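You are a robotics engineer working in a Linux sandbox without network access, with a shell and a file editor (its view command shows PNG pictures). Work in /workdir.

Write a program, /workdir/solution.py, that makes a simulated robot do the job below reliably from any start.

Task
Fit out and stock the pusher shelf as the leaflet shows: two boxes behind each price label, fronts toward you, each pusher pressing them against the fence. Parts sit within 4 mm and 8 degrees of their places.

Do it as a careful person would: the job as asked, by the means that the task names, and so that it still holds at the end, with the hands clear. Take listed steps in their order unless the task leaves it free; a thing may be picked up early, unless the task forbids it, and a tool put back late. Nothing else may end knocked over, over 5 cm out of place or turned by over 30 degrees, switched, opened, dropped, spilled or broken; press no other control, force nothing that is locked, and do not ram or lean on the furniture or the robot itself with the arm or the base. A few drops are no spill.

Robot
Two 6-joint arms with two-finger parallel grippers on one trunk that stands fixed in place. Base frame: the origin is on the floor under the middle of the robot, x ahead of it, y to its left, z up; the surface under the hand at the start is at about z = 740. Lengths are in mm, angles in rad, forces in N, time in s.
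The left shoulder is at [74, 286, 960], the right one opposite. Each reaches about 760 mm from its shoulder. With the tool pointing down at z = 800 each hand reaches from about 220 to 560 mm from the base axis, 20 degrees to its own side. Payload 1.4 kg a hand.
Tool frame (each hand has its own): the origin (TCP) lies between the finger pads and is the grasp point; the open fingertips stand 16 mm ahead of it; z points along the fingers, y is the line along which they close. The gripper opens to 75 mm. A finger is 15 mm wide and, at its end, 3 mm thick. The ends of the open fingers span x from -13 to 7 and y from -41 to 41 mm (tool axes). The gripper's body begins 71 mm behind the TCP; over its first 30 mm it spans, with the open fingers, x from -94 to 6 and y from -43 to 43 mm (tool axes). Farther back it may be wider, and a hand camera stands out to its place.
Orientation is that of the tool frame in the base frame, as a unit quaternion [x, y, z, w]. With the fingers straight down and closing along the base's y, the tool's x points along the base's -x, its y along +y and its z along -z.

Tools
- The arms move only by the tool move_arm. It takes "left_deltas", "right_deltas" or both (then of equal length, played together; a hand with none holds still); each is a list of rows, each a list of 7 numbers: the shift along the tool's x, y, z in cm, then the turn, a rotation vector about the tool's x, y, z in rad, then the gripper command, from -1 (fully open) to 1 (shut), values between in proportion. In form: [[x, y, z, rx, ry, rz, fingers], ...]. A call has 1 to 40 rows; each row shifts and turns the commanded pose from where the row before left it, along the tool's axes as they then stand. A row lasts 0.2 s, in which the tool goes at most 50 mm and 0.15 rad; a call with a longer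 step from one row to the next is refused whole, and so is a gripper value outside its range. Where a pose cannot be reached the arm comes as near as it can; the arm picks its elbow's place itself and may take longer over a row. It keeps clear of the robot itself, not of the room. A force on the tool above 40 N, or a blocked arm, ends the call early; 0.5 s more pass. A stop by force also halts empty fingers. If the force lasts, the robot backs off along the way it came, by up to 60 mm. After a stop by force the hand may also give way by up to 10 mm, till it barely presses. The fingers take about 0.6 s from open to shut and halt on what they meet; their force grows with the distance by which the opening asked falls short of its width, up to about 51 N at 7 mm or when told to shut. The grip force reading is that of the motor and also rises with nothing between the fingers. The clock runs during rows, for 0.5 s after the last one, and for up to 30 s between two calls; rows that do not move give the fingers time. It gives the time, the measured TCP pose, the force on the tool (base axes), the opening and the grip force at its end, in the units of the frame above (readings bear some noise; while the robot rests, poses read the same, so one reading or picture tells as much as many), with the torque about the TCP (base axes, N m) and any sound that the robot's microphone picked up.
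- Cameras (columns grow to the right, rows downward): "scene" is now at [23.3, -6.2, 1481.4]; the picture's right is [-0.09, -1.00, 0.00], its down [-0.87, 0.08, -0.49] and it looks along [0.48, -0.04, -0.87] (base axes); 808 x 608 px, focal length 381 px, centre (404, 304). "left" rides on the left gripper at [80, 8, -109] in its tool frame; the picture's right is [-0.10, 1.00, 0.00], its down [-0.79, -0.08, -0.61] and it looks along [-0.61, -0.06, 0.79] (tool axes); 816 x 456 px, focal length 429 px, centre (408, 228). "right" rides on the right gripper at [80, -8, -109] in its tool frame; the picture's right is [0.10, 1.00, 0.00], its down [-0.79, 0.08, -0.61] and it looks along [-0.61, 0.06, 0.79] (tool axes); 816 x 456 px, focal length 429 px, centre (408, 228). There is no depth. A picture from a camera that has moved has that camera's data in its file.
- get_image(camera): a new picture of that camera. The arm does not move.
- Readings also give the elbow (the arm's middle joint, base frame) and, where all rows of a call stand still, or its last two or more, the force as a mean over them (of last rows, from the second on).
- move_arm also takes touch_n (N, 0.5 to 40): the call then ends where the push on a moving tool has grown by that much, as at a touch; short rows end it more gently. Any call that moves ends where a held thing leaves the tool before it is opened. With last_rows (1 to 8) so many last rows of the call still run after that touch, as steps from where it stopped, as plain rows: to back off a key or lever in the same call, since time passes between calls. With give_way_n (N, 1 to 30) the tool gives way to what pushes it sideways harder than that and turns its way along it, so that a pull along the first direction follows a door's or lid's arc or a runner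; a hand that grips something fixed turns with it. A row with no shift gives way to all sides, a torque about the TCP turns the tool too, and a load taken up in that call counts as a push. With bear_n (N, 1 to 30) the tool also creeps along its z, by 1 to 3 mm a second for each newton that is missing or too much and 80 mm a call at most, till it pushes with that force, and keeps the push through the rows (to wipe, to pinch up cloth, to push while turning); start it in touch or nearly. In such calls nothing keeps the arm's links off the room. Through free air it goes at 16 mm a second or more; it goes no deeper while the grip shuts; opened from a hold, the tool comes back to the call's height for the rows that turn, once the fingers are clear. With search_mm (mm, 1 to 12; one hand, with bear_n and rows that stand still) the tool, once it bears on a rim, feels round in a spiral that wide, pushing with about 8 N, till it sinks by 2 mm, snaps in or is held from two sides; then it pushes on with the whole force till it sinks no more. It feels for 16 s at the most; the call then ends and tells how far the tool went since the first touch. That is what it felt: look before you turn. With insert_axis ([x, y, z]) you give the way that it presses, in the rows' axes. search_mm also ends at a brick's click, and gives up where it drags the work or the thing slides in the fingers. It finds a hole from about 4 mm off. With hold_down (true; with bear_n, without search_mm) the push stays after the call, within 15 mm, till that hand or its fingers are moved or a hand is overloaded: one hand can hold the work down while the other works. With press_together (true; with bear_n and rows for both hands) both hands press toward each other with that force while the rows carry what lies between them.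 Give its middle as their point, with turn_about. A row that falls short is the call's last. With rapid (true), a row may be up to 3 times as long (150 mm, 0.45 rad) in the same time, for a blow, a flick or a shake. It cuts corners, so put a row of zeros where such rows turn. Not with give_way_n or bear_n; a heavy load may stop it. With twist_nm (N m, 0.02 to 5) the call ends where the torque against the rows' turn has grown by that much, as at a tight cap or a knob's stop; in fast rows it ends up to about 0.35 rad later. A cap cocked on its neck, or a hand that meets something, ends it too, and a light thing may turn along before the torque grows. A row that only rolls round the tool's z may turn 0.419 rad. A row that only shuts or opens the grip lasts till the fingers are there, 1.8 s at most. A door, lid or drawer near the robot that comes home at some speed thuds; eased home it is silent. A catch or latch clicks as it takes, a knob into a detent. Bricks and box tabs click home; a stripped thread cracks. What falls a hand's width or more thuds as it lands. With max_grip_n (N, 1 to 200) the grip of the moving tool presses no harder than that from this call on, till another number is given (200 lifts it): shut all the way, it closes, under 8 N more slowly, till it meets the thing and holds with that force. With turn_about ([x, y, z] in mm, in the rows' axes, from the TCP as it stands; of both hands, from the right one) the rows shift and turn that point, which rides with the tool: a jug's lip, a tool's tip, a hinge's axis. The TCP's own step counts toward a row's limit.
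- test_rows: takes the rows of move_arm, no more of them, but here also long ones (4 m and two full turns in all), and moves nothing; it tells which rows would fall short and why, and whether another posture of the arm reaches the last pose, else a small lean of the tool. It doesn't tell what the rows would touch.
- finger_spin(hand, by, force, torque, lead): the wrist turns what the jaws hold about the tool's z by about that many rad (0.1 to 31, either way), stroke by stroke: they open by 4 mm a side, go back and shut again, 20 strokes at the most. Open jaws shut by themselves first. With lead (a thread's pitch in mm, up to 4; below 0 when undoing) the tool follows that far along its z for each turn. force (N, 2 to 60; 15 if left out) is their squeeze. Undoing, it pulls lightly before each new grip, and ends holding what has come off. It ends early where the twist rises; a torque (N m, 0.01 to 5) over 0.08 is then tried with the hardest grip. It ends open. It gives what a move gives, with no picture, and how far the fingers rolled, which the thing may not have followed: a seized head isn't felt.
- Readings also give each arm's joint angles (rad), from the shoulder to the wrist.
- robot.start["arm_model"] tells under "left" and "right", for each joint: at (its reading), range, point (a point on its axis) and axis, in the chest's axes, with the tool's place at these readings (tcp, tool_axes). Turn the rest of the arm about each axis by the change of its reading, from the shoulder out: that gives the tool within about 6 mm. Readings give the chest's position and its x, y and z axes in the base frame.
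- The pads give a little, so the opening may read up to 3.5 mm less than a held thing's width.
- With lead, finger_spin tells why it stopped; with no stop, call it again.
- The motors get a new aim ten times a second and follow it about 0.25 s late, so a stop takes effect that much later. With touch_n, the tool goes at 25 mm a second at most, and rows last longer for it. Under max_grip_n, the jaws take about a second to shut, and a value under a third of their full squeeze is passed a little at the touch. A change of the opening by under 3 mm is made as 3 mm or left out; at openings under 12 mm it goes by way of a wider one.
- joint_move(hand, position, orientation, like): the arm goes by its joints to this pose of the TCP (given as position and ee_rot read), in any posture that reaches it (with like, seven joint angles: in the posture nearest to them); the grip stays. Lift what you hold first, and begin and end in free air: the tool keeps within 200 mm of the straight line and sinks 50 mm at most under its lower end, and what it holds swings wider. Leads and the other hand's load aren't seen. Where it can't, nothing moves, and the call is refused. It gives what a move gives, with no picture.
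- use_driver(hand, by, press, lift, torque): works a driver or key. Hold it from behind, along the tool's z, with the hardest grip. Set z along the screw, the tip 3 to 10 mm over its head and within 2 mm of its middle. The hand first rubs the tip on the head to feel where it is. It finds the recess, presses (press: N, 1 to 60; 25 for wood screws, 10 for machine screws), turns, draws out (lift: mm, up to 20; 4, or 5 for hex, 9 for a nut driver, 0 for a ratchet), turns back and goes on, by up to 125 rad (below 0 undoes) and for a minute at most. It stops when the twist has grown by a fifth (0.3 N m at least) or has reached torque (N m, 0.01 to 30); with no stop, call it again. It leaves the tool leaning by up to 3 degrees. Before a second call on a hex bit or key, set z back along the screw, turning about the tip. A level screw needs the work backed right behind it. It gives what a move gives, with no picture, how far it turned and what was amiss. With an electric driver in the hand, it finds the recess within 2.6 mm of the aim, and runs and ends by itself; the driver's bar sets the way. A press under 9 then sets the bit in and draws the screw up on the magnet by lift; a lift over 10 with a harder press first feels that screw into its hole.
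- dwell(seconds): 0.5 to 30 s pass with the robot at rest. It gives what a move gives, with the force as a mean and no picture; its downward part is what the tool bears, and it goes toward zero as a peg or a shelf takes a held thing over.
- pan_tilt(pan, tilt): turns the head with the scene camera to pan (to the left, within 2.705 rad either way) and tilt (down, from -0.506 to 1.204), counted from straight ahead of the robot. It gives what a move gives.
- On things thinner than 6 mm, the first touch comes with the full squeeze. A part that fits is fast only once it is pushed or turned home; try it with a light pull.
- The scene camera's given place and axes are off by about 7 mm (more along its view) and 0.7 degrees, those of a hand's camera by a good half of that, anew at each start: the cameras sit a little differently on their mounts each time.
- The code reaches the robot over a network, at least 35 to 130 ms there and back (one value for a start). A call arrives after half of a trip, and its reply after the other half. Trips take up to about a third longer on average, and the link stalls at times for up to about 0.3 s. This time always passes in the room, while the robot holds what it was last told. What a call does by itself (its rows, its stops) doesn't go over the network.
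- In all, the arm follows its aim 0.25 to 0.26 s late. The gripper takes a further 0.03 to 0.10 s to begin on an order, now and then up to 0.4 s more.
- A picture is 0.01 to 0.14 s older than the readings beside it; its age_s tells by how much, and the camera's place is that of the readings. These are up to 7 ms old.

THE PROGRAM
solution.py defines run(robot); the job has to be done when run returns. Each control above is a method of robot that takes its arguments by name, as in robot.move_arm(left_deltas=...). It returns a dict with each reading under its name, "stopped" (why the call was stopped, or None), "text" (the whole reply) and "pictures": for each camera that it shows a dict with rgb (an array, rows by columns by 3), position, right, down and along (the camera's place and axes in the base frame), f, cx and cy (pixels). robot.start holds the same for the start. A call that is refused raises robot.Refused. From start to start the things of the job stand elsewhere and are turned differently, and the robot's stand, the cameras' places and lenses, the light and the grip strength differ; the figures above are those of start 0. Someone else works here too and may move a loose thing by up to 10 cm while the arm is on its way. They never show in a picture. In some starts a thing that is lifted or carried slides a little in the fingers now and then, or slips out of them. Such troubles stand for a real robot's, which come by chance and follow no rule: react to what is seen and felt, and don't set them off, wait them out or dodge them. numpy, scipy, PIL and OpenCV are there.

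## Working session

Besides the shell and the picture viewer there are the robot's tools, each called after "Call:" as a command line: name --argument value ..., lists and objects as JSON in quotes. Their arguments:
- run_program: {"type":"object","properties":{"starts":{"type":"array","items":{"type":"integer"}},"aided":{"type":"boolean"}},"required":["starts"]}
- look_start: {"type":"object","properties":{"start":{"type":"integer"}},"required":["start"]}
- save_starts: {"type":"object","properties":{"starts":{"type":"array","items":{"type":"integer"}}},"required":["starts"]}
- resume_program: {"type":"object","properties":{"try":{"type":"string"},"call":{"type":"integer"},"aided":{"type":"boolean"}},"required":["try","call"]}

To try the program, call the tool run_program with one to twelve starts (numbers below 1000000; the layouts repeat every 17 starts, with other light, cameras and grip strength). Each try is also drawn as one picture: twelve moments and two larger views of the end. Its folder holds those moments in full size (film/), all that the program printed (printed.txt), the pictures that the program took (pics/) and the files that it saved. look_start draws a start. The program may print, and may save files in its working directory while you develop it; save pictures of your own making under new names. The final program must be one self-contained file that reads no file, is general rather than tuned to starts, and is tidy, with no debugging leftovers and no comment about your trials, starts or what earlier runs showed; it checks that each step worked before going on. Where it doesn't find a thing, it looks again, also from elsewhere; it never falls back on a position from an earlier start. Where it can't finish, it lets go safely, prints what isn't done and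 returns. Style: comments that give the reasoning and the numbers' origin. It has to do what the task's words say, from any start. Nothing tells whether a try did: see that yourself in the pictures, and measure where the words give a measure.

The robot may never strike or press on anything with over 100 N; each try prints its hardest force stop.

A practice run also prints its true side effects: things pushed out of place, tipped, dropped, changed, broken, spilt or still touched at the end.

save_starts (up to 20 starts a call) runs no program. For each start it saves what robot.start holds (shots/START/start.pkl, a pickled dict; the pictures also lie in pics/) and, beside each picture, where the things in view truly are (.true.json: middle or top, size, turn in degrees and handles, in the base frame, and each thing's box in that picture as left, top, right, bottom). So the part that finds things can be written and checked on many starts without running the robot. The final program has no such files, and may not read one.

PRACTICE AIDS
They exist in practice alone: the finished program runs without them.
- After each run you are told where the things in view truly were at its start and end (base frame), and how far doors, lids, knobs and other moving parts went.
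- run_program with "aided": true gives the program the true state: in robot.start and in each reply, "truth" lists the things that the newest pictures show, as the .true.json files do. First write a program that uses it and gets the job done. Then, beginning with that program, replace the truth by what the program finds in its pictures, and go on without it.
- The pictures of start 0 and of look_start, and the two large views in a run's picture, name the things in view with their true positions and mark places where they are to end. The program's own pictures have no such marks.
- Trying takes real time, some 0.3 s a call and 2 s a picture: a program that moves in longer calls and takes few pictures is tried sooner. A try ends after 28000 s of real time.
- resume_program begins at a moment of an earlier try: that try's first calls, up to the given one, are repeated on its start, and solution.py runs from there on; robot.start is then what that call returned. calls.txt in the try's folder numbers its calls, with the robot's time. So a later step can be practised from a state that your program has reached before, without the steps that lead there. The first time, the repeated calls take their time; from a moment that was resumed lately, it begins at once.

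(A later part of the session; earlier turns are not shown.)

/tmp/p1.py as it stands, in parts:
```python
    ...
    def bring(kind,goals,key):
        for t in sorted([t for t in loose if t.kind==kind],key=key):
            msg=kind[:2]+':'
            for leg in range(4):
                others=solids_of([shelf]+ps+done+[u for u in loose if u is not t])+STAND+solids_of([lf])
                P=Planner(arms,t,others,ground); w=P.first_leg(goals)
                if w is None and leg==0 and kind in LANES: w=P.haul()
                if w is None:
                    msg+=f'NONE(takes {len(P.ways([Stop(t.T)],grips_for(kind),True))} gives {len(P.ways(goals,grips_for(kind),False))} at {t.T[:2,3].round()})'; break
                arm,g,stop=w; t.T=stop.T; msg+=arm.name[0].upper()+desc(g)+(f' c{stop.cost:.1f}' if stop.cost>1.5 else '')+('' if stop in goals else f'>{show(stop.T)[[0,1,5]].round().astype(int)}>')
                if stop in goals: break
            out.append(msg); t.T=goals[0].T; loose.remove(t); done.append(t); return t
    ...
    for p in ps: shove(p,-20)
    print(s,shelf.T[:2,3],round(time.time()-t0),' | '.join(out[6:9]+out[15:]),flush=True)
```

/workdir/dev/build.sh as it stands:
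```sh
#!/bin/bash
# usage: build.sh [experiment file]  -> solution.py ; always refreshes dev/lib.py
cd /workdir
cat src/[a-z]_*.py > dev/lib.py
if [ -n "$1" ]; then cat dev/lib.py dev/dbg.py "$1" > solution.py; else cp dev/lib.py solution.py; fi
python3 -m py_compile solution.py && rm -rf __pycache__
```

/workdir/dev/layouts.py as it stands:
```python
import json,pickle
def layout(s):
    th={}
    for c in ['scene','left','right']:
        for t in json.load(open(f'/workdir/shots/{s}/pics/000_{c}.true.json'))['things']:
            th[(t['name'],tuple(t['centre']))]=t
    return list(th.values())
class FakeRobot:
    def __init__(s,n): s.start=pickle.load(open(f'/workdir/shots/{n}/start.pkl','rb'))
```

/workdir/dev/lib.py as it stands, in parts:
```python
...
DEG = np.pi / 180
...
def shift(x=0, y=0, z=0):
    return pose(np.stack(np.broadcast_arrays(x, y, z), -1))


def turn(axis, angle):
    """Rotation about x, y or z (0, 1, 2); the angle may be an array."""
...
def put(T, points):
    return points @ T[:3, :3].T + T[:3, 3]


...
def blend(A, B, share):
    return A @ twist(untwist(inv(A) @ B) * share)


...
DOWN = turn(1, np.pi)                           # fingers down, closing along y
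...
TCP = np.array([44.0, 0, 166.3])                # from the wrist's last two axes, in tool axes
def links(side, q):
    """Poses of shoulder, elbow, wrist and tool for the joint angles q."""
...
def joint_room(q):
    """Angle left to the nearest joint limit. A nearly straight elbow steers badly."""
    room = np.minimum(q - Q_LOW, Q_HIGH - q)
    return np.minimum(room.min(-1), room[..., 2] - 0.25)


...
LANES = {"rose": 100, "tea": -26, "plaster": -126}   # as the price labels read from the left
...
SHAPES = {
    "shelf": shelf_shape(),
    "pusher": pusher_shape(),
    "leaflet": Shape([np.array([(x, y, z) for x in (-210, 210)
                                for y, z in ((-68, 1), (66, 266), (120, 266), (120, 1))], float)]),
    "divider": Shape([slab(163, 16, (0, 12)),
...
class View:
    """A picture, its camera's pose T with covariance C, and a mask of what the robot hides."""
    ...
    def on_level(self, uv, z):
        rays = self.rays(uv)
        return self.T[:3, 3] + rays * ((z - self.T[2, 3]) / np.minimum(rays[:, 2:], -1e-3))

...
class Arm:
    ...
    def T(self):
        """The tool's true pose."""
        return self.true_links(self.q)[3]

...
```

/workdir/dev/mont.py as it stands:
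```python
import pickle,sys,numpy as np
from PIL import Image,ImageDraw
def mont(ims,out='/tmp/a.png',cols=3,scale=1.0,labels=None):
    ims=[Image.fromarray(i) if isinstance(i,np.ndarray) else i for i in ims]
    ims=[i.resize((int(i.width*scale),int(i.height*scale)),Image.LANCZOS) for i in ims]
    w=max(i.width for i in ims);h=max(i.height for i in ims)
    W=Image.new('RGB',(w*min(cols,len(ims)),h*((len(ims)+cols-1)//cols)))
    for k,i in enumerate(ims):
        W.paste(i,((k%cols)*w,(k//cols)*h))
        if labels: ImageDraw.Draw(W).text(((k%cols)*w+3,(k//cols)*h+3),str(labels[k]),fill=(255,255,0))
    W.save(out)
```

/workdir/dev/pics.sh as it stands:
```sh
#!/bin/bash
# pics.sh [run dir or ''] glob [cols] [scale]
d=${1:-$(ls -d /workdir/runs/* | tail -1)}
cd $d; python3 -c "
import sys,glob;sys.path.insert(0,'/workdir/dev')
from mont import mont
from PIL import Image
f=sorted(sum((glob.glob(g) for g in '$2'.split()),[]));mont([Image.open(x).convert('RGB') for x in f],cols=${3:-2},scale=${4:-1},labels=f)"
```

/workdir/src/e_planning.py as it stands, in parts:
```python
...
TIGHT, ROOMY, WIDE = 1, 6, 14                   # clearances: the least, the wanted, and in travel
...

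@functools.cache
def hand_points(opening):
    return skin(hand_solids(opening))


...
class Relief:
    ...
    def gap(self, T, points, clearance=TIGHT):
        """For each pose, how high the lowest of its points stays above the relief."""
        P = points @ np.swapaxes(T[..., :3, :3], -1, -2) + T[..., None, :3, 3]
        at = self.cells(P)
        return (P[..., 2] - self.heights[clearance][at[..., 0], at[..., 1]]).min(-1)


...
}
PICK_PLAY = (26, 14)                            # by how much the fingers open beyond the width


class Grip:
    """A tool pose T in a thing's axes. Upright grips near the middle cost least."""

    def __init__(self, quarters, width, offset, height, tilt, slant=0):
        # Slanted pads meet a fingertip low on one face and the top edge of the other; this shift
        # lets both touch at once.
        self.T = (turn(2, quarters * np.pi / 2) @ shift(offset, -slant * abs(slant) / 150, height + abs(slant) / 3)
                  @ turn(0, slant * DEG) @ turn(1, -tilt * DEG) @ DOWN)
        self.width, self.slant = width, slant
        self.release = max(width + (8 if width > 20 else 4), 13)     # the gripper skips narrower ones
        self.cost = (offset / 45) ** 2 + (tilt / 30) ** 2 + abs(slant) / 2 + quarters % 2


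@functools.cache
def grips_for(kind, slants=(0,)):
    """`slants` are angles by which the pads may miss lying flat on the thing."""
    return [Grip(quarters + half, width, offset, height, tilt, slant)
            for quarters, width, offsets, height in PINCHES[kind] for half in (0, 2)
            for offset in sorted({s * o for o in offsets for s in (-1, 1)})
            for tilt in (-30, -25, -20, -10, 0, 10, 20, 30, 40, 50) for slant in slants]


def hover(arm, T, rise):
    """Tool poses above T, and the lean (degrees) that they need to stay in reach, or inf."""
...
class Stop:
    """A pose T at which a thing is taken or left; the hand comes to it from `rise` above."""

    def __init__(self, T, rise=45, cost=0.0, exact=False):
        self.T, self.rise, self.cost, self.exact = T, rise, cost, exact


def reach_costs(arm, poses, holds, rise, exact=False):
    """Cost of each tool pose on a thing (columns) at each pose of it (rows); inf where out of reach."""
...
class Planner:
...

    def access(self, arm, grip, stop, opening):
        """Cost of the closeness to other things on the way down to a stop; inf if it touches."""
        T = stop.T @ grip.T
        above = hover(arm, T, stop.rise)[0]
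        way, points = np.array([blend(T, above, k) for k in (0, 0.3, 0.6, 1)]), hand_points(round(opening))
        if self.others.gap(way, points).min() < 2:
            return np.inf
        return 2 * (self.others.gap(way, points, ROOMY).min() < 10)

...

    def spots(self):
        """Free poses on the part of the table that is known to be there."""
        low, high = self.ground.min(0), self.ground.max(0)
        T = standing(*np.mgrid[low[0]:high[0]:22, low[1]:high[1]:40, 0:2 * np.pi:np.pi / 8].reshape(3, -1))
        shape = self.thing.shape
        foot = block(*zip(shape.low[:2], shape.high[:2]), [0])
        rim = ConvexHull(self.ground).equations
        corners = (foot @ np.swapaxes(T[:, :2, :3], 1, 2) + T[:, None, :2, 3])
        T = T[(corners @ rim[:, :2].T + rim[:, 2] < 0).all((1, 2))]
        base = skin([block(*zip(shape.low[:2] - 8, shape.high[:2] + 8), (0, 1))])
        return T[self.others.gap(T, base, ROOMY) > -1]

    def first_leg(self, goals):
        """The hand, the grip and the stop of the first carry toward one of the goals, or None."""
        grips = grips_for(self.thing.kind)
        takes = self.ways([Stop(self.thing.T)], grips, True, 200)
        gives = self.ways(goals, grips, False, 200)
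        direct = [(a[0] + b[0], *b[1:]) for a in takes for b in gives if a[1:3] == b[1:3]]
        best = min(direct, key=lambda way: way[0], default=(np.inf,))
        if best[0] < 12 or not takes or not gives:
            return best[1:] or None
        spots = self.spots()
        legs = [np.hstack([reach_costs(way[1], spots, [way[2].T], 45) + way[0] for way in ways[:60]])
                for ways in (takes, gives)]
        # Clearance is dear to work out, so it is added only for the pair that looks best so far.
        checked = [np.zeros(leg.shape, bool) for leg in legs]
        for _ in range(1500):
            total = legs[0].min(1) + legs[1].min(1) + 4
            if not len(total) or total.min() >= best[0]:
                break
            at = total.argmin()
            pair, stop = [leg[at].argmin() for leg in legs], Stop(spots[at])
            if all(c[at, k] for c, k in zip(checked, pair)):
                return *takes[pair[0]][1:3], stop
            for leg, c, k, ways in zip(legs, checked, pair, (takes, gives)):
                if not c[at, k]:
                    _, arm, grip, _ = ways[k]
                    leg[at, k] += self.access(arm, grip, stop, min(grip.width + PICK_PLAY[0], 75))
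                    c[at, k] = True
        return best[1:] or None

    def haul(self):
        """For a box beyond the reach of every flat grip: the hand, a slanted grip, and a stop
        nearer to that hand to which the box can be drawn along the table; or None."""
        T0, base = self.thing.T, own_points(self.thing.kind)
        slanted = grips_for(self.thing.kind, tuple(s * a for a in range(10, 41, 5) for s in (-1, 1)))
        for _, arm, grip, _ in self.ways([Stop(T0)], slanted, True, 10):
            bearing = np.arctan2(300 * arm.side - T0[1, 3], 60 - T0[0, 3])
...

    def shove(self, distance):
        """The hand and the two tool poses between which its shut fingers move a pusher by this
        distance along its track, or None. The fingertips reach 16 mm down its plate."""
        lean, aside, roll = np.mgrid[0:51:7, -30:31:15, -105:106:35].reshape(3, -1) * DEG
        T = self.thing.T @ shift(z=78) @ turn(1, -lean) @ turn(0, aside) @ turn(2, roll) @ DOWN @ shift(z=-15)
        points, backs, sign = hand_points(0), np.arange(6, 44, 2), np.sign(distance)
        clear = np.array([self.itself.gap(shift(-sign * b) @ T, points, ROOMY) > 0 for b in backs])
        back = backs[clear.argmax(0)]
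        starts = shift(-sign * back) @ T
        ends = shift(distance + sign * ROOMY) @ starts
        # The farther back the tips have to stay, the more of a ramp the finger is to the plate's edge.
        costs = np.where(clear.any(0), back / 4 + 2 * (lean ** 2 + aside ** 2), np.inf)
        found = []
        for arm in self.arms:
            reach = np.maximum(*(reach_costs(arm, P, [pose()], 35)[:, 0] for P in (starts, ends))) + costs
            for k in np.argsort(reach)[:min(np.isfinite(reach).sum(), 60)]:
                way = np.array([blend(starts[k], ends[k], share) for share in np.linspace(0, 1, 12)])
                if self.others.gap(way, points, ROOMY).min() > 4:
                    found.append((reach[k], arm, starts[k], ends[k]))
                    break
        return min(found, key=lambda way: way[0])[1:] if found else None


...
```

Call:
run_program --starts '[17]' --aided true

```text
start 17: the program ran to its end; ended at 11 s after 8 calls; force stops 0; side effects: none; picture: runs/012_start17/film.png
truly, at the start (base frame, mm): shelf divider middle [461.0, -290.0, 773.0], turned -95.0 degrees; shelf divider middle [360.0, -353.0, 773.0], turned -80.0 degrees; shelf divider middle [430.0, -412.0, 773.0], turned -87.0 degrees; shelf divider middle [427.0, -508.0, 773.0], turned -80.0 degrees; front fence middle [381.0, -72.0, 763.0], turned -89.0 degrees; rose soap box middle [302.0, 168.0, 781.0], turned -88.0 degrees; rose soap box middle [491.0, 240.0, 781.0], turned -101.0 degrees; tea soap box middle [377.0, 250.0, 781.0], turned -82.0 degrees; tea soap box middle [641.0, 254.0, 781.0], turned 92.0 degrees; plaster box middle [431.0, 363.0, 785.0], turned -84.0 degrees; plaster box middle [555.0, 397.0, 785.0], turned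 -116.0 degrees; price strip middle [314.0, -143.0, 755.0], turned -95.0 degrees; left pusher middle [456.0, 50.0, 788.0], slid to -0.0 (shut 0.0, open 135.0); right pusher middle [456.0, -176.0, 788.0], slid to -0.0 (shut 0.0, open 135.0); middle pusher middle [456.0, -76.0, 788.0], slid to -0.0 (shut 0.0, open 135.0)
truly, at the end (base frame, mm): shelf divider middle [461.0, -290.0, 773.0], turned -95.0 degrees; shelf divider middle [360.0, -353.0, 773.0], turned -80.0 degrees; shelf divider middle [430.0, -412.0, 773.0], turned -87.0 degrees; shelf divider middle [427.0, -508.0, 773.0], turned -80.0 degrees; front fence middle [381.0, -72.0, 763.0], turned -89.0 degrees; rose soap box middle [302.0, 168.0, 781.0], turned -88.0 degrees; rose soap box middle [491.0, 240.0, 781.0], turned -101.0 degrees; tea soap box middle [377.0, 250.0, 781.0], turned -82.0 degrees; tea soap box middle [641.0, 254.0, 781.0], turned 92.0 degrees; plaster box middle [431.0, 363.0, 785.0], turned -84.0 degrees; plaster box middle [555.0, 397.0, 785.0], turned -116.0 degrees; price strip middle [314.0, -143.0, 755.0], turned -95.0 degrees
truly, parts that move: left pusher slides from 0 (shut) to 135 (open) mm: -0 at the start, -0 to -0 on the way, -0 at the end; right pusher slides from 0 (shut) to 135 (open) mm: -0 at the start, -0 to -0 on the way, -0 at the end; middle pusher slides from 0 (shut) to 135 (open) mm: -0 at the start, -0 to -0 on the way, -0 at the end
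left [-0.89  0.18  1.41  1.53  1.58  0.09] None
right [-1.    0.16  1.44  1.52  1.57  0.04] None
```

```bash
cd /workdir; dev/pics.sh '' 'pics/00[1-9]_scene.png' 2 1; ls runs/012_start17/pics
```

```text
000_left.json
000_left.png
000_right.json
000_right.png
000_scene.json
000_scene.png
005_scene.json
005_scene.png
007_scene.json
007_scene.png
009_scene.json
009_scene.png
```

View /tmp/a.png

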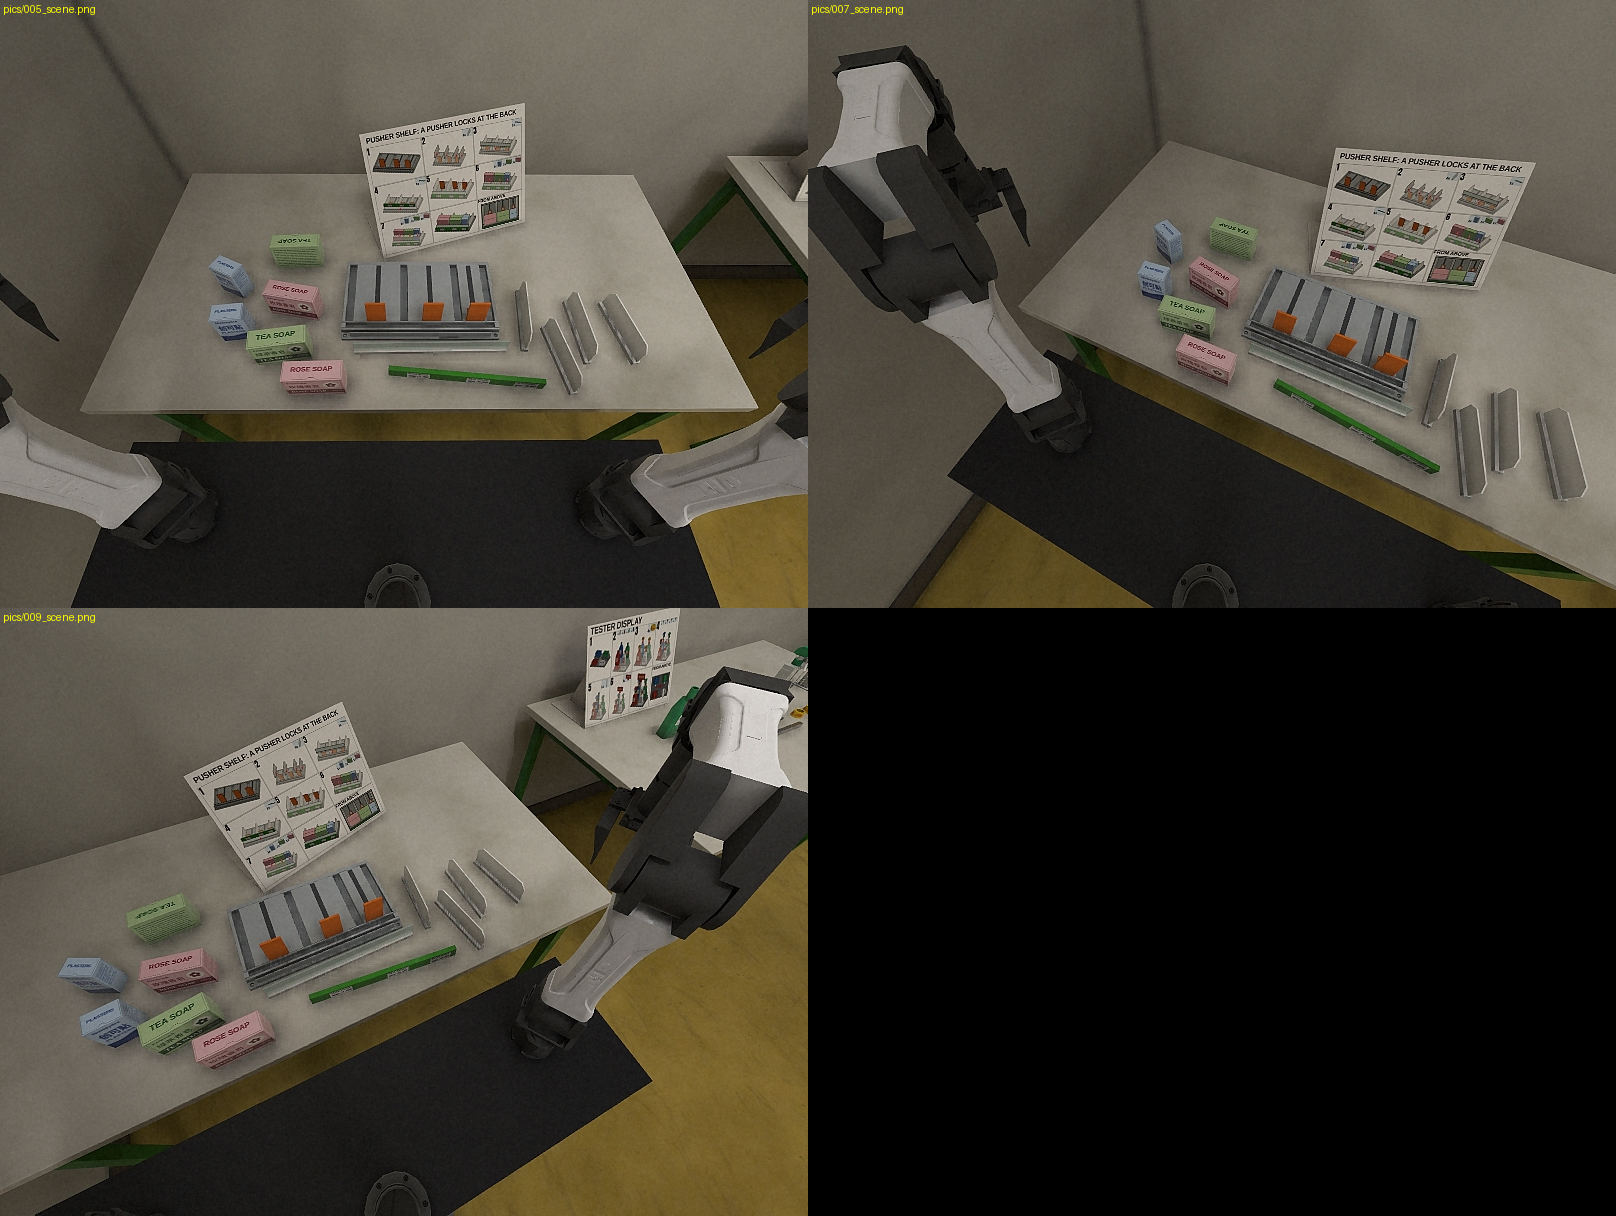

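```bash
cd /workdir; python3 - <<'E'
import sys,pickle
sys.path.insert(0,'/workdir/dev')
exec(open('/workdir/dev/lib.py').read()+open('/workdir/dev/dbg.py').read())
L=pickle.load(open('runs/012_start17/log.pkl','rb'))
v=View(L[1]['pic']); print(v.on_level(np.array([[948-808,600.],[1022-808,508]]),0))
v=View(L[0]['pic']); print(v.on_level(np.array([[690,281.],[760,282]]),0)); print(v.on_level(np.array([[81,410.],[192,175],[633,176],[757,407],[726,156]]),740))
for side in (1,):
  for q in ((-1.1,0.1,1.55,1.35,np.pi/2,0),(-1.0,0.0,1.6,1.3,np.pi/2,0),(-1.0,-0.2,1.75,1.35,np.pi/2,0),(-1.0,-0.2,1.8,1.2,np.pi/2,0)):
    print(joint_room(np.array(q)),[T[:3,3] for T in links(side,q)], put(links(side,q)[3],np.array([108,0,-120.])))
E
```

```text
[[-493.58  715.62    0.  ]
 [-192.05  679.2     0.  ]]
[[ 1117.21 -1448.27     0.  ]
 [ 1110.64 -1798.54     0.  ]]
[[  248.79   660.75   740.  ]
 [  989.45   665.14   740.  ]
 [  983.33  -722.14   740.  ]
 [  253.69  -728.13   740.  ]
 [ 1084.02 -1062.83   740.  ]]
0.18499999999999983 [array([ 69.07, 317.82, 960.  ]), array([  81.03,  341.31, 1222.68]), array([ 193.96,  563.2 , 1263.11]), array([ 189.59,  554.61, 1019.  ])] [ 133.41  444.23 1122.56]
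0.23499999999999988 [array([ 70.81, 316.83, 960.  ]), array([  70.81,  316.83, 1224.  ]), array([ 204.07,  524.38, 1276.82]), array([ 212.05,  536.8 , 1032.97])] [ 139.88  424.41 1123.65]
0.18499999999999983 [array([ 70.81, 316.83, 960.  ]), array([  42.47,  272.7 , 1218.74]), array([ 174.14,  477.76, 1283.82]), array([ 182.12,  490.19, 1039.97])] [ 109.95  377.79 1130.65]
0.33499999999999996 [array([ 70.81, 316.83, 960.  ]), array([  42.47,  272.7 , 1218.74]), array([ 175.73,  480.24, 1271.56]), array([ 196.83,  513.09, 1030.4 ])] [ 120.12  393.64 1107.29]
```

```bash
cd /workdir; python3 - <<'E'
import sys,pickle
sys.path.insert(0,'/workdir/dev')
exec(open('/workdir/dev/lib.py').read()+open('/workdir/dev/dbg.py').read())
from layouts import *
for s in range(17):
    st=FakeRobot(s).start
    tr=layout(s); Y=[t['centre'][1] for t in tr if t['name']!='leaflet']
    print(s,st['left_position'],st['right_position'],min(Y),max(Y), [ (t['centre'][:2],t['yaw']) for t in tr if t['name']=='tea soap box' and t['centre'][0]>560])
print(st.keys())
E
cat runs/012_start17/pics/005_scene.json
```

```text
0 [266.4, 62.0, 963.7] [301.1, -142.9, 1003.5] -508.0 397.0 [([641.0, 254.0], 92.0)]
1 [317.8, 236.8, 1031.0] [267.6, -53.5, 963.0] -344.0 565.0 [([662.0, 416.0], -60.0)]
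2 [340.8, 201.6, 962.8] [266.0, -56.5, 963.6] -402.0 482.0 []
3 [272.9, 445.7, 961.2] [250.4, -107.7, 1013.1] -481.0 422.0 [([657.0, 222.0], -121.0)]
4 [367.4, 206.3, 963.5] [312.1, -112.4, 963.3] -402.0 406.0 [([601.0, 355.0], -77.0)]
5 [243.8, 483.2, 1024.4] [257.4, -88.0, 993.3] -410.0 506.0 [([670.0, 322.0], -82.0)]
6 [270.1, 42.5, 989.3] [311.9, -242.0, 1000.5] -548.0 356.0 [([596.0, 205.0], 68.0)]
7 [257.6, 464.6, 1018.7] [303.8, -140.4, 963.8] -443.0 429.0 [([709.0, 312.0], -117.0)]
8 [321.2, 89.1, 963.8] [328.1, -219.8, 963.6] -506.0 331.0 []
9 [305.7, 131.7, 1014.4] [303.8, -139.4, 963.4] -465.0 448.0 [([600.0, 311.0], -75.0)]
10 [286.9, 430.5, 962.8] [295.2, -154.4, 1018.9] -563.0 351.0 [([651.0, 233.0], 94.0)]
11 [243.7, 485.5, 961.1] [307.1, -126.0, 999.7] -381.0 475.0 [([668.0, 318.0], -13.0)]
12 [343.2, 193.8, 963.3] [350.6, -178.7, 963.0] -434.0 451.0 []
13 [321.3, 87.4, 964.0] [372.6, -203.9, 963.1] -491.0 387.0 []
14 [220.3, 507.5, 962.7] [271.8, -19.6, 963.3] -340.0 527.0 [([663.0, 441.0], 104.0)]
15 [236.1, 489.0, 1028.2] [253.3, -98.0, 1018.5] -392.0 505.0 []
16 [260.6, 467.5, 1001.3] [263.0, -458.3, 1015.1] -470.0 452.0 [([715.0, 287.0], 87.0)]
dict_keys(['stopped', 'text', 'clock', 'left_position', 'left_ee_rot', 'left_contact_force', 'left_wrist_torque', 'left_gripper_width', 'left_grip_force', 'left_joint angles', 'left_elbow', 'right_position', 'right_ee_rot', 'right_contact_force', 'right_wrist_torque', 'right_gripper_width', 'right_grip_force', 'right_joint angles', 'right_elbow', 'chest position', 'chest axes', 'head pan, tilt', 'pictures', 'arm_model'])
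{"position": [28.1, -0.1, 1486.0], "right": [-0.0009, -1.0, 0.0], "down": [-0.8412, 0.0008, -0.5408], "along": [0.5408, -0.0005, -0.8412], "f": 364.2, "cx": 404.0, "cy": 304.0, "age_s": 0.091}
```

```bash
cd /workdir; git init -q . 2>/dev/null; printf 'runs\nshots\npics\nstart0\n' > .gitignore; git add -A >/dev/null 2>&1; git commit -qm "library" 2>&1 | tail -1; python3 - <<'E'
import re
p='/workdir/src/e_planning.py'
s=open(p).read()
old=s[s.index('class Grip:'):s.index('@functools.cache\ndef grips_for')]
new='''class Grip:
    """The tool's pose in a thing's axes as it takes hold (`take`) and once the thing lies flat
    between the pads (`T`). The two differ for a slanted pinch, which lengthens the reach."""

    def __init__(self, kind, quarters, width, offset, height, tilt, slant=0):
        top, lean = SHAPES[kind].high[2], abs(slant) * DEG
        # A slanted pinch has one pad over a top edge and the other fingertip against a face.
        depth = top - height + TIP - 0.55 * abs(slant)
        self.span = (width + depth * np.sin(lean)) / np.cos(lean)
        edge = turn(2, quarters * np.pi / 2) @ shift(offset, np.sign(slant) * width / 2, top)
        self.take, self.T = (edge @ turn(0, angle * DEG) @ shift(0, -np.sign(slant) * span / 2, TIP - depth)
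                             @ turn(1, -tilt * DEG) @ DOWN for angle, span in ((slant, self.span), (0, width)))
        self.width, self.slant = width, slant
        self.release = max(width + (8 if width > 20 else 4), 13)     # the gripper skips narrower ones
        self.cost = (offset / 45) ** 2 + (tilt / 30) ** 2 + abs(slant) / 2 + quarters % 2


'''
s=s.replace(old,new)
s=s.replace("Grip(quarters + half, width","Grip(kind, quarters + half, width")
s=s.replace('''PICK_PLAY = (26, 14)                            # by how much the fingers open beyond the width
''','''PICK_PLAY = (26, 14)                            # by how much the fingers open beyond the width
TIP = 15                                        # from the TCP to the fingertips
SLANTS = tuple(s * a for a in range(10, 41, 5) for s in (-1, 1))
''')
old=s[s.index('    def access('):s.index('    def spots(')]
new='''    def access(self, arm, T, rise, opening):
        """Cost of the closeness to other things on the way down to T; inf if the hand touches."""
        above = hover(arm, T, rise)[0]
        way, points = np.array([blend(T, above, k) for k in (0, 0.3, 0.6, 1)]), hand_points(round(opening))
        if self.others.gap(way, points).min() < 2:
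            return np.inf
        return 2 * (self.others.gap(way, points, ROOMY).min() < 10)

    def opening(self, arm, grip):
        """The widest opening with which the hand gets astride the thing, and its cost."""
        T = self.thing.T @ grip.take
        for k, play in enumerate(PICK_PLAY):
            opening = min(grip.span + play, 75)
            if self.itself.gap(T, hand_points(round(opening))) > 2:
                cost = self.access(arm, T, RISE, opening) + k
                if cost < np.inf:
                    return opening, cost
        return 0, np.inf

    def leaving(self, arm, grip, stop):
        """Cost of letting go at a stop."""
        if self.itself.gap(self.thing.T @ grip.T, hand_points(60)) < 2:
            return np.inf
        return self.access(arm, stop.T @ grip.T, stop.rise, grip.release)

    def ways(self, grips, stops=None):
        """The cheapest (cost, arm, grip, stop) to let go at one of the stops; without stops, to
        take the thing where it is."""
        found, holds = [], [g.T if stops else g.take for g in grips]
        places = stops or [Stop(self.thing.T)]
        for arm in self.arms:
            costs = np.vstack([reach_costs(arm, s.T[None], holds, s.rise, s.exact) + s.cost for s in places])
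            costs += [g.cost for g in grips]
            done = set()
            for k in np.argsort(costs, None)[:np.isfinite(costs).sum()]:
                stop, grip = places[k // len(grips)], grips[k % len(grips)]
                if grip not in done and len(done) < 200:
                    extra = self.leaving(arm, grip, stop) if stops else self.opening(arm, grip)[1]
                    if extra < np.inf:
                        found.append((costs.flat[k] + extra, arm, grip, stop))
                        done.add(grip)
        return sorted(found, key=lambda way: way[0])

'''
s=s.replace(old,new)
old=s[s.index('    def first_leg('):s.index('    def shove(')]
new='''    def first_leg(self, goals):
        """The hand, the grip and the stop of the first carry toward one of the goals, or None."""
        grips = grips_for(self.thing.kind)
        takes, gives = self.ways(grips), self.ways(grips, goals)
        if not takes and self.thing.kind in LANES:
            takes = self.ways(grips_for(self.thing.kind, SLANTS))
        direct = [(a[0] + b[0], *b[1:]) for a in takes for b in gives if a[1:3] == b[1:3]]
        best = min(direct, key=lambda way: way[0], default=(np.inf,))
        if best[0] < 12 or not takes or not gives:
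            return best[1:] or None
        return self.relay(takes, gives, best[0]) or best[1:] or None

    def relay(self, takes, gives, limit=np.inf):
        """The hand and grip among `takes` and the spot on the table that best lead on to `gives`."""
        spots = self.spots()
        legs = [np.hstack([reach_costs(way[1], spots, [way[2].T], RISE) + way[0] for way in ways[:60]])
                for ways in (takes, gives)]
        # Clearance is dear to work out, so it is added only for the pair that looks best so far.
        checked = [np.zeros(leg.shape, bool) for leg in legs]
        for _ in range(1500):
            total = legs[0].min(1) + legs[1].min(1) + 4
            if not len(total) or total.min() >= limit:
                break
            at = total.argmin()
            pair = [leg[at].argmin() for leg in legs]
            if all(c[at, k] for c, k in zip(checked, pair)):
                return *takes[pair[0]][1:3], Stop(spots[at])
            for leg, c, k, ways in zip(legs, checked, pair, (takes, gives)):
                if not c[at, k]:
                    _, arm, grip, _ = ways[k]
                    leg[at, k] += self.access(arm, spots[at] @ grip.T, RISE, min(grip.width + PICK_PLAY[0], 75))
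                    c[at, k] = True
        return None

'''
s=s.replace(old,new)
s=s.replace("def __init__(self, T, rise=45, cost=0.0, exact=False):","def __init__(self, T, rise=RISE, cost=0.0, exact=False):")
s=s.replace("TIP = 15  ","RISE = 45                                       # lifts the fingertips clear of any of these things\nTIP = 15  ")
open(p,'w').write(s)
E
dev/build.sh
python3 - <<'E'
s=open('/tmp/p1.py').read()
s=s.replace("                if w is None and leg==0 and kind in LANES: w=P.haul()\n","")
s=s.replace("P.ways([Stop(t.T)],grips_for(kind),True)","P.ways(grips_for(kind))").replace("P.ways(goals,grips_for(kind),False)","P.ways(grips_for(kind),goals)")
s=s.replace("' | '.join(out[6:9]+out[15:])","' | '.join(out[:6]+out[9:15])")
open('/workdir/dev/plan.py','w').write(s)
E
export OMP_NUM_THREADS=1; (python3 dev/plan.py 0 1 3 4 5 6 > /tmp/o1 2>&1 &  python3 dev/plan.py 7 10 14 16 11 > /tmp/o2 2>&1; wait); cat /tmp/o1 /tmp/o2
```

```text
bash: line 72: git: command not found
0 [456. -50.] 14 di:Rs-25 t40 | di:Rs0 t20 | di:Rs0 t10 | di:Rs0 t10 | fe:Rs-20 t0 | st:Rs-15 t10 | pl:Ls-12 t40 c2.0 | ro:Ls0 t10 | te:Ls0 t30 | pl:Ls12 t10>[322 -10 180]>Rs0 t0 c2.0 | ro:Ls-15 t-10 c2.0 | te:Ls0 t0 sl-15>[ 322   70 -112]>Rs0 t20 c2.0
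1 [506. 100.] 15 di:Ls-25 t40 | di:Rs0 t20>[364 -72  90]>Ls0 t20 | di:Rs-25 t30 | di:Rs-25 t20 | fe:Ls20 t0 | st:Ls-30 t10 | pl:Ls0 t10>[ 364   88 -158]>Rs0 t30 | ro:Ls0 t0 | te:Ls0 t-10 | pl:Ls0 t30W>[408 -32 -68]>Rs12 t-30 c2.0 | ro:Ls-15 t0 c3.7 | te:Ls-30 t-20 sl-15>[386 288  90]>Ls-15 t-10 c3.7
3 [456. -50.] 16 di:Rs0 t10>[307  17  90]>Ls0 t10 | di:Rs0 t20 | di:Rs0 t10 | di:Rs0 t10 | fe:Rs-20 t0 | st:Rs-30 t20>[ 373 -263   90]>Rs-15 t10 | pl:Ls-12 t40 c2.0 | ro:Ls0 t10 | te:Ls-15 t20 | pl:Ls0 t10>[285  17 -90]>Rs0 t0 c2.0 | ro:Ls-15 t-10 c2.0 | te:Ls0 t-25 sl10>[ 329   57 -135]>Rs0 t20 c2.0
4 [456.   0.] 14 di:Rs-50 t50 | di:Rs0 t30 | di:Rs0 t10 | di:Rs0 t20 | fe:Rs-20 t10 | st:Rs-15 t10 | pl:Ls12 t20>[ 315 -107  135]>Rs0 t0 | ro:Ls0 t0 | te:Ls0 t20 | pl:Ls-12 t50 c2.0 | ro:Ls0 t0 c2.0 | te:Ls0 t0 sl-10>[ 337  173 -112]>Rs0 t30 c2.0
5 [506.  50.] 13 di:Rs0 t20>[344 -66  90]>Ls0 t20 | di:Rs0 t50 | di:Rs0 t30 | di:Rs-25 t20 | fe:Ls-40 t10 | st:Rs0 t10>[ 388 -106  -68]>Ls-45 t10 | pl:Ls-12 t20 c5.3 | ro:Ls0 t0 | te:Ls-30 t20 | pl:Ls0 t30W>[344 -66 135]>Rs0 t-25 c2.0 | ro:Ls15 t-10 c3.7 | te:Ls-15 t20 sl20>[542 414  45]>Ls-42 t30 c5.3
6 [ 456. -100.] 15 di:Rs-25 t30 | di:Rs0 t20 | di:Rs0 t10 | di:Rs0 t10 | fe:Rs-20 t0 | st:Rs-15 t10 | pl:Ls0 t50 c3.6 | ro:Ls-15 t10 | te:Ls-30 t30 | pl:Ls0 t30W>[344 -51 -90]>Rs0 t0 c2.0 | ro:Ls-15 t-20 c2.0 | te:Ls0 t10 sl-10>[344 -11 -90]>Rs0 t10 c2.0
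7 [506.   0.] 16 di:Rs0 t20>[389  -4  90]>Ls0 t20 | di:Rs0 t40 | di:Rs-25 t20 | di:Rs0 t20 | fe:Rs-20 t20 | st:Rs0 t0>[ 411 -164  112]>Rs-15 t10 | pl:Ls0 t0>[ 367   36 -135]>Rs0 t10 | ro:Ls0 t10 | te:Ls-30 t30 | pl:Ls0 t-10>[367  36 -68]>Rs0 t-30 c2.0 | ro:Ls-15 t-20 c2.0 | te:Ls15 t-25 sl20>[ 367  156 -112]>Rs15 t40 c3.7
10 [ 506. -100.] 16 di:Rs-25 t40 | di:Rs-25 t20 | di:Rs0 t20 | di:Rs0 t30 | fe:Rs-20 t0 | st:Rs-15 t10 | pl:Ls0 t10>[380   2 135]>Rs0 t0 | ro:Rs0 t30 | te:Rs30 t40 | pl:Ls0 t10>[380   2 135]>Rs0 t-10 c2.0 | ro:Ls-30 t-30 c2.0 | te:Ls15 t30 sl15>[ 380 -118  112]>Rs15 t-10 c3.7
14 [456. 100.] 16 di:Ls-25 t30 | di:Rs-25 t50 | di:Rs-25 t20 | di:Rs0 t20 | fe:Ls20 t0 | st:Rs0 t0>[ 366 -100  -68]>Ls-45 t10 | pl:Ls-12 t0 c3.6 | ro:Ls15 t-10 | te:Ls0 t0 | pl:Ls12 t10>[344  60 180]>Rs0 t30 c2.0 | ro:Ls0 t0 c2.0 | te:Ls0 t10 sl-25>[476 380  45]>Ls-15 t20 c2.0
16 [506.   0.] 13 di:Rs0 t20>[372  71  90]>Ls0 t20 | di:Rs0 t40 | di:Rs-25 t20 | di:Rs0 t20 | fe:Rs-20 t20 | st:Rs-15 t10 | pl:Ls0 t10>[372  -9 180]>Rs0 t10 | ro:Ls-15 t-10 | te:Ls-30 t30 | pl:Ls12 t30>[394 -49 135]>Rs0 t-10 c3.7 | ro:Ls-15 t-20 c2.0 | te:Ls0 t10 sl-35>[372 111 -90]>Rs15 t40 c3.7
11 [506.  50.] 12 di:Rs0 t0>[368 -42  90]>Ls0 t20 | di:Rs0 t50 | di:Rs0 t30 | di:Rs0 t20 | fe:Ls-40 t10 | st:Ls-45 t10 | pl:Ls0 t40 | ro:Ls0 t0 | te:Ls-30 t20 | pl:Ls0 t0>[368  78 158]>Rs0 t-25 c2.0 | ro:Ls0 t-10 c3.7 | te:Ls-42 t30 c5.3
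```

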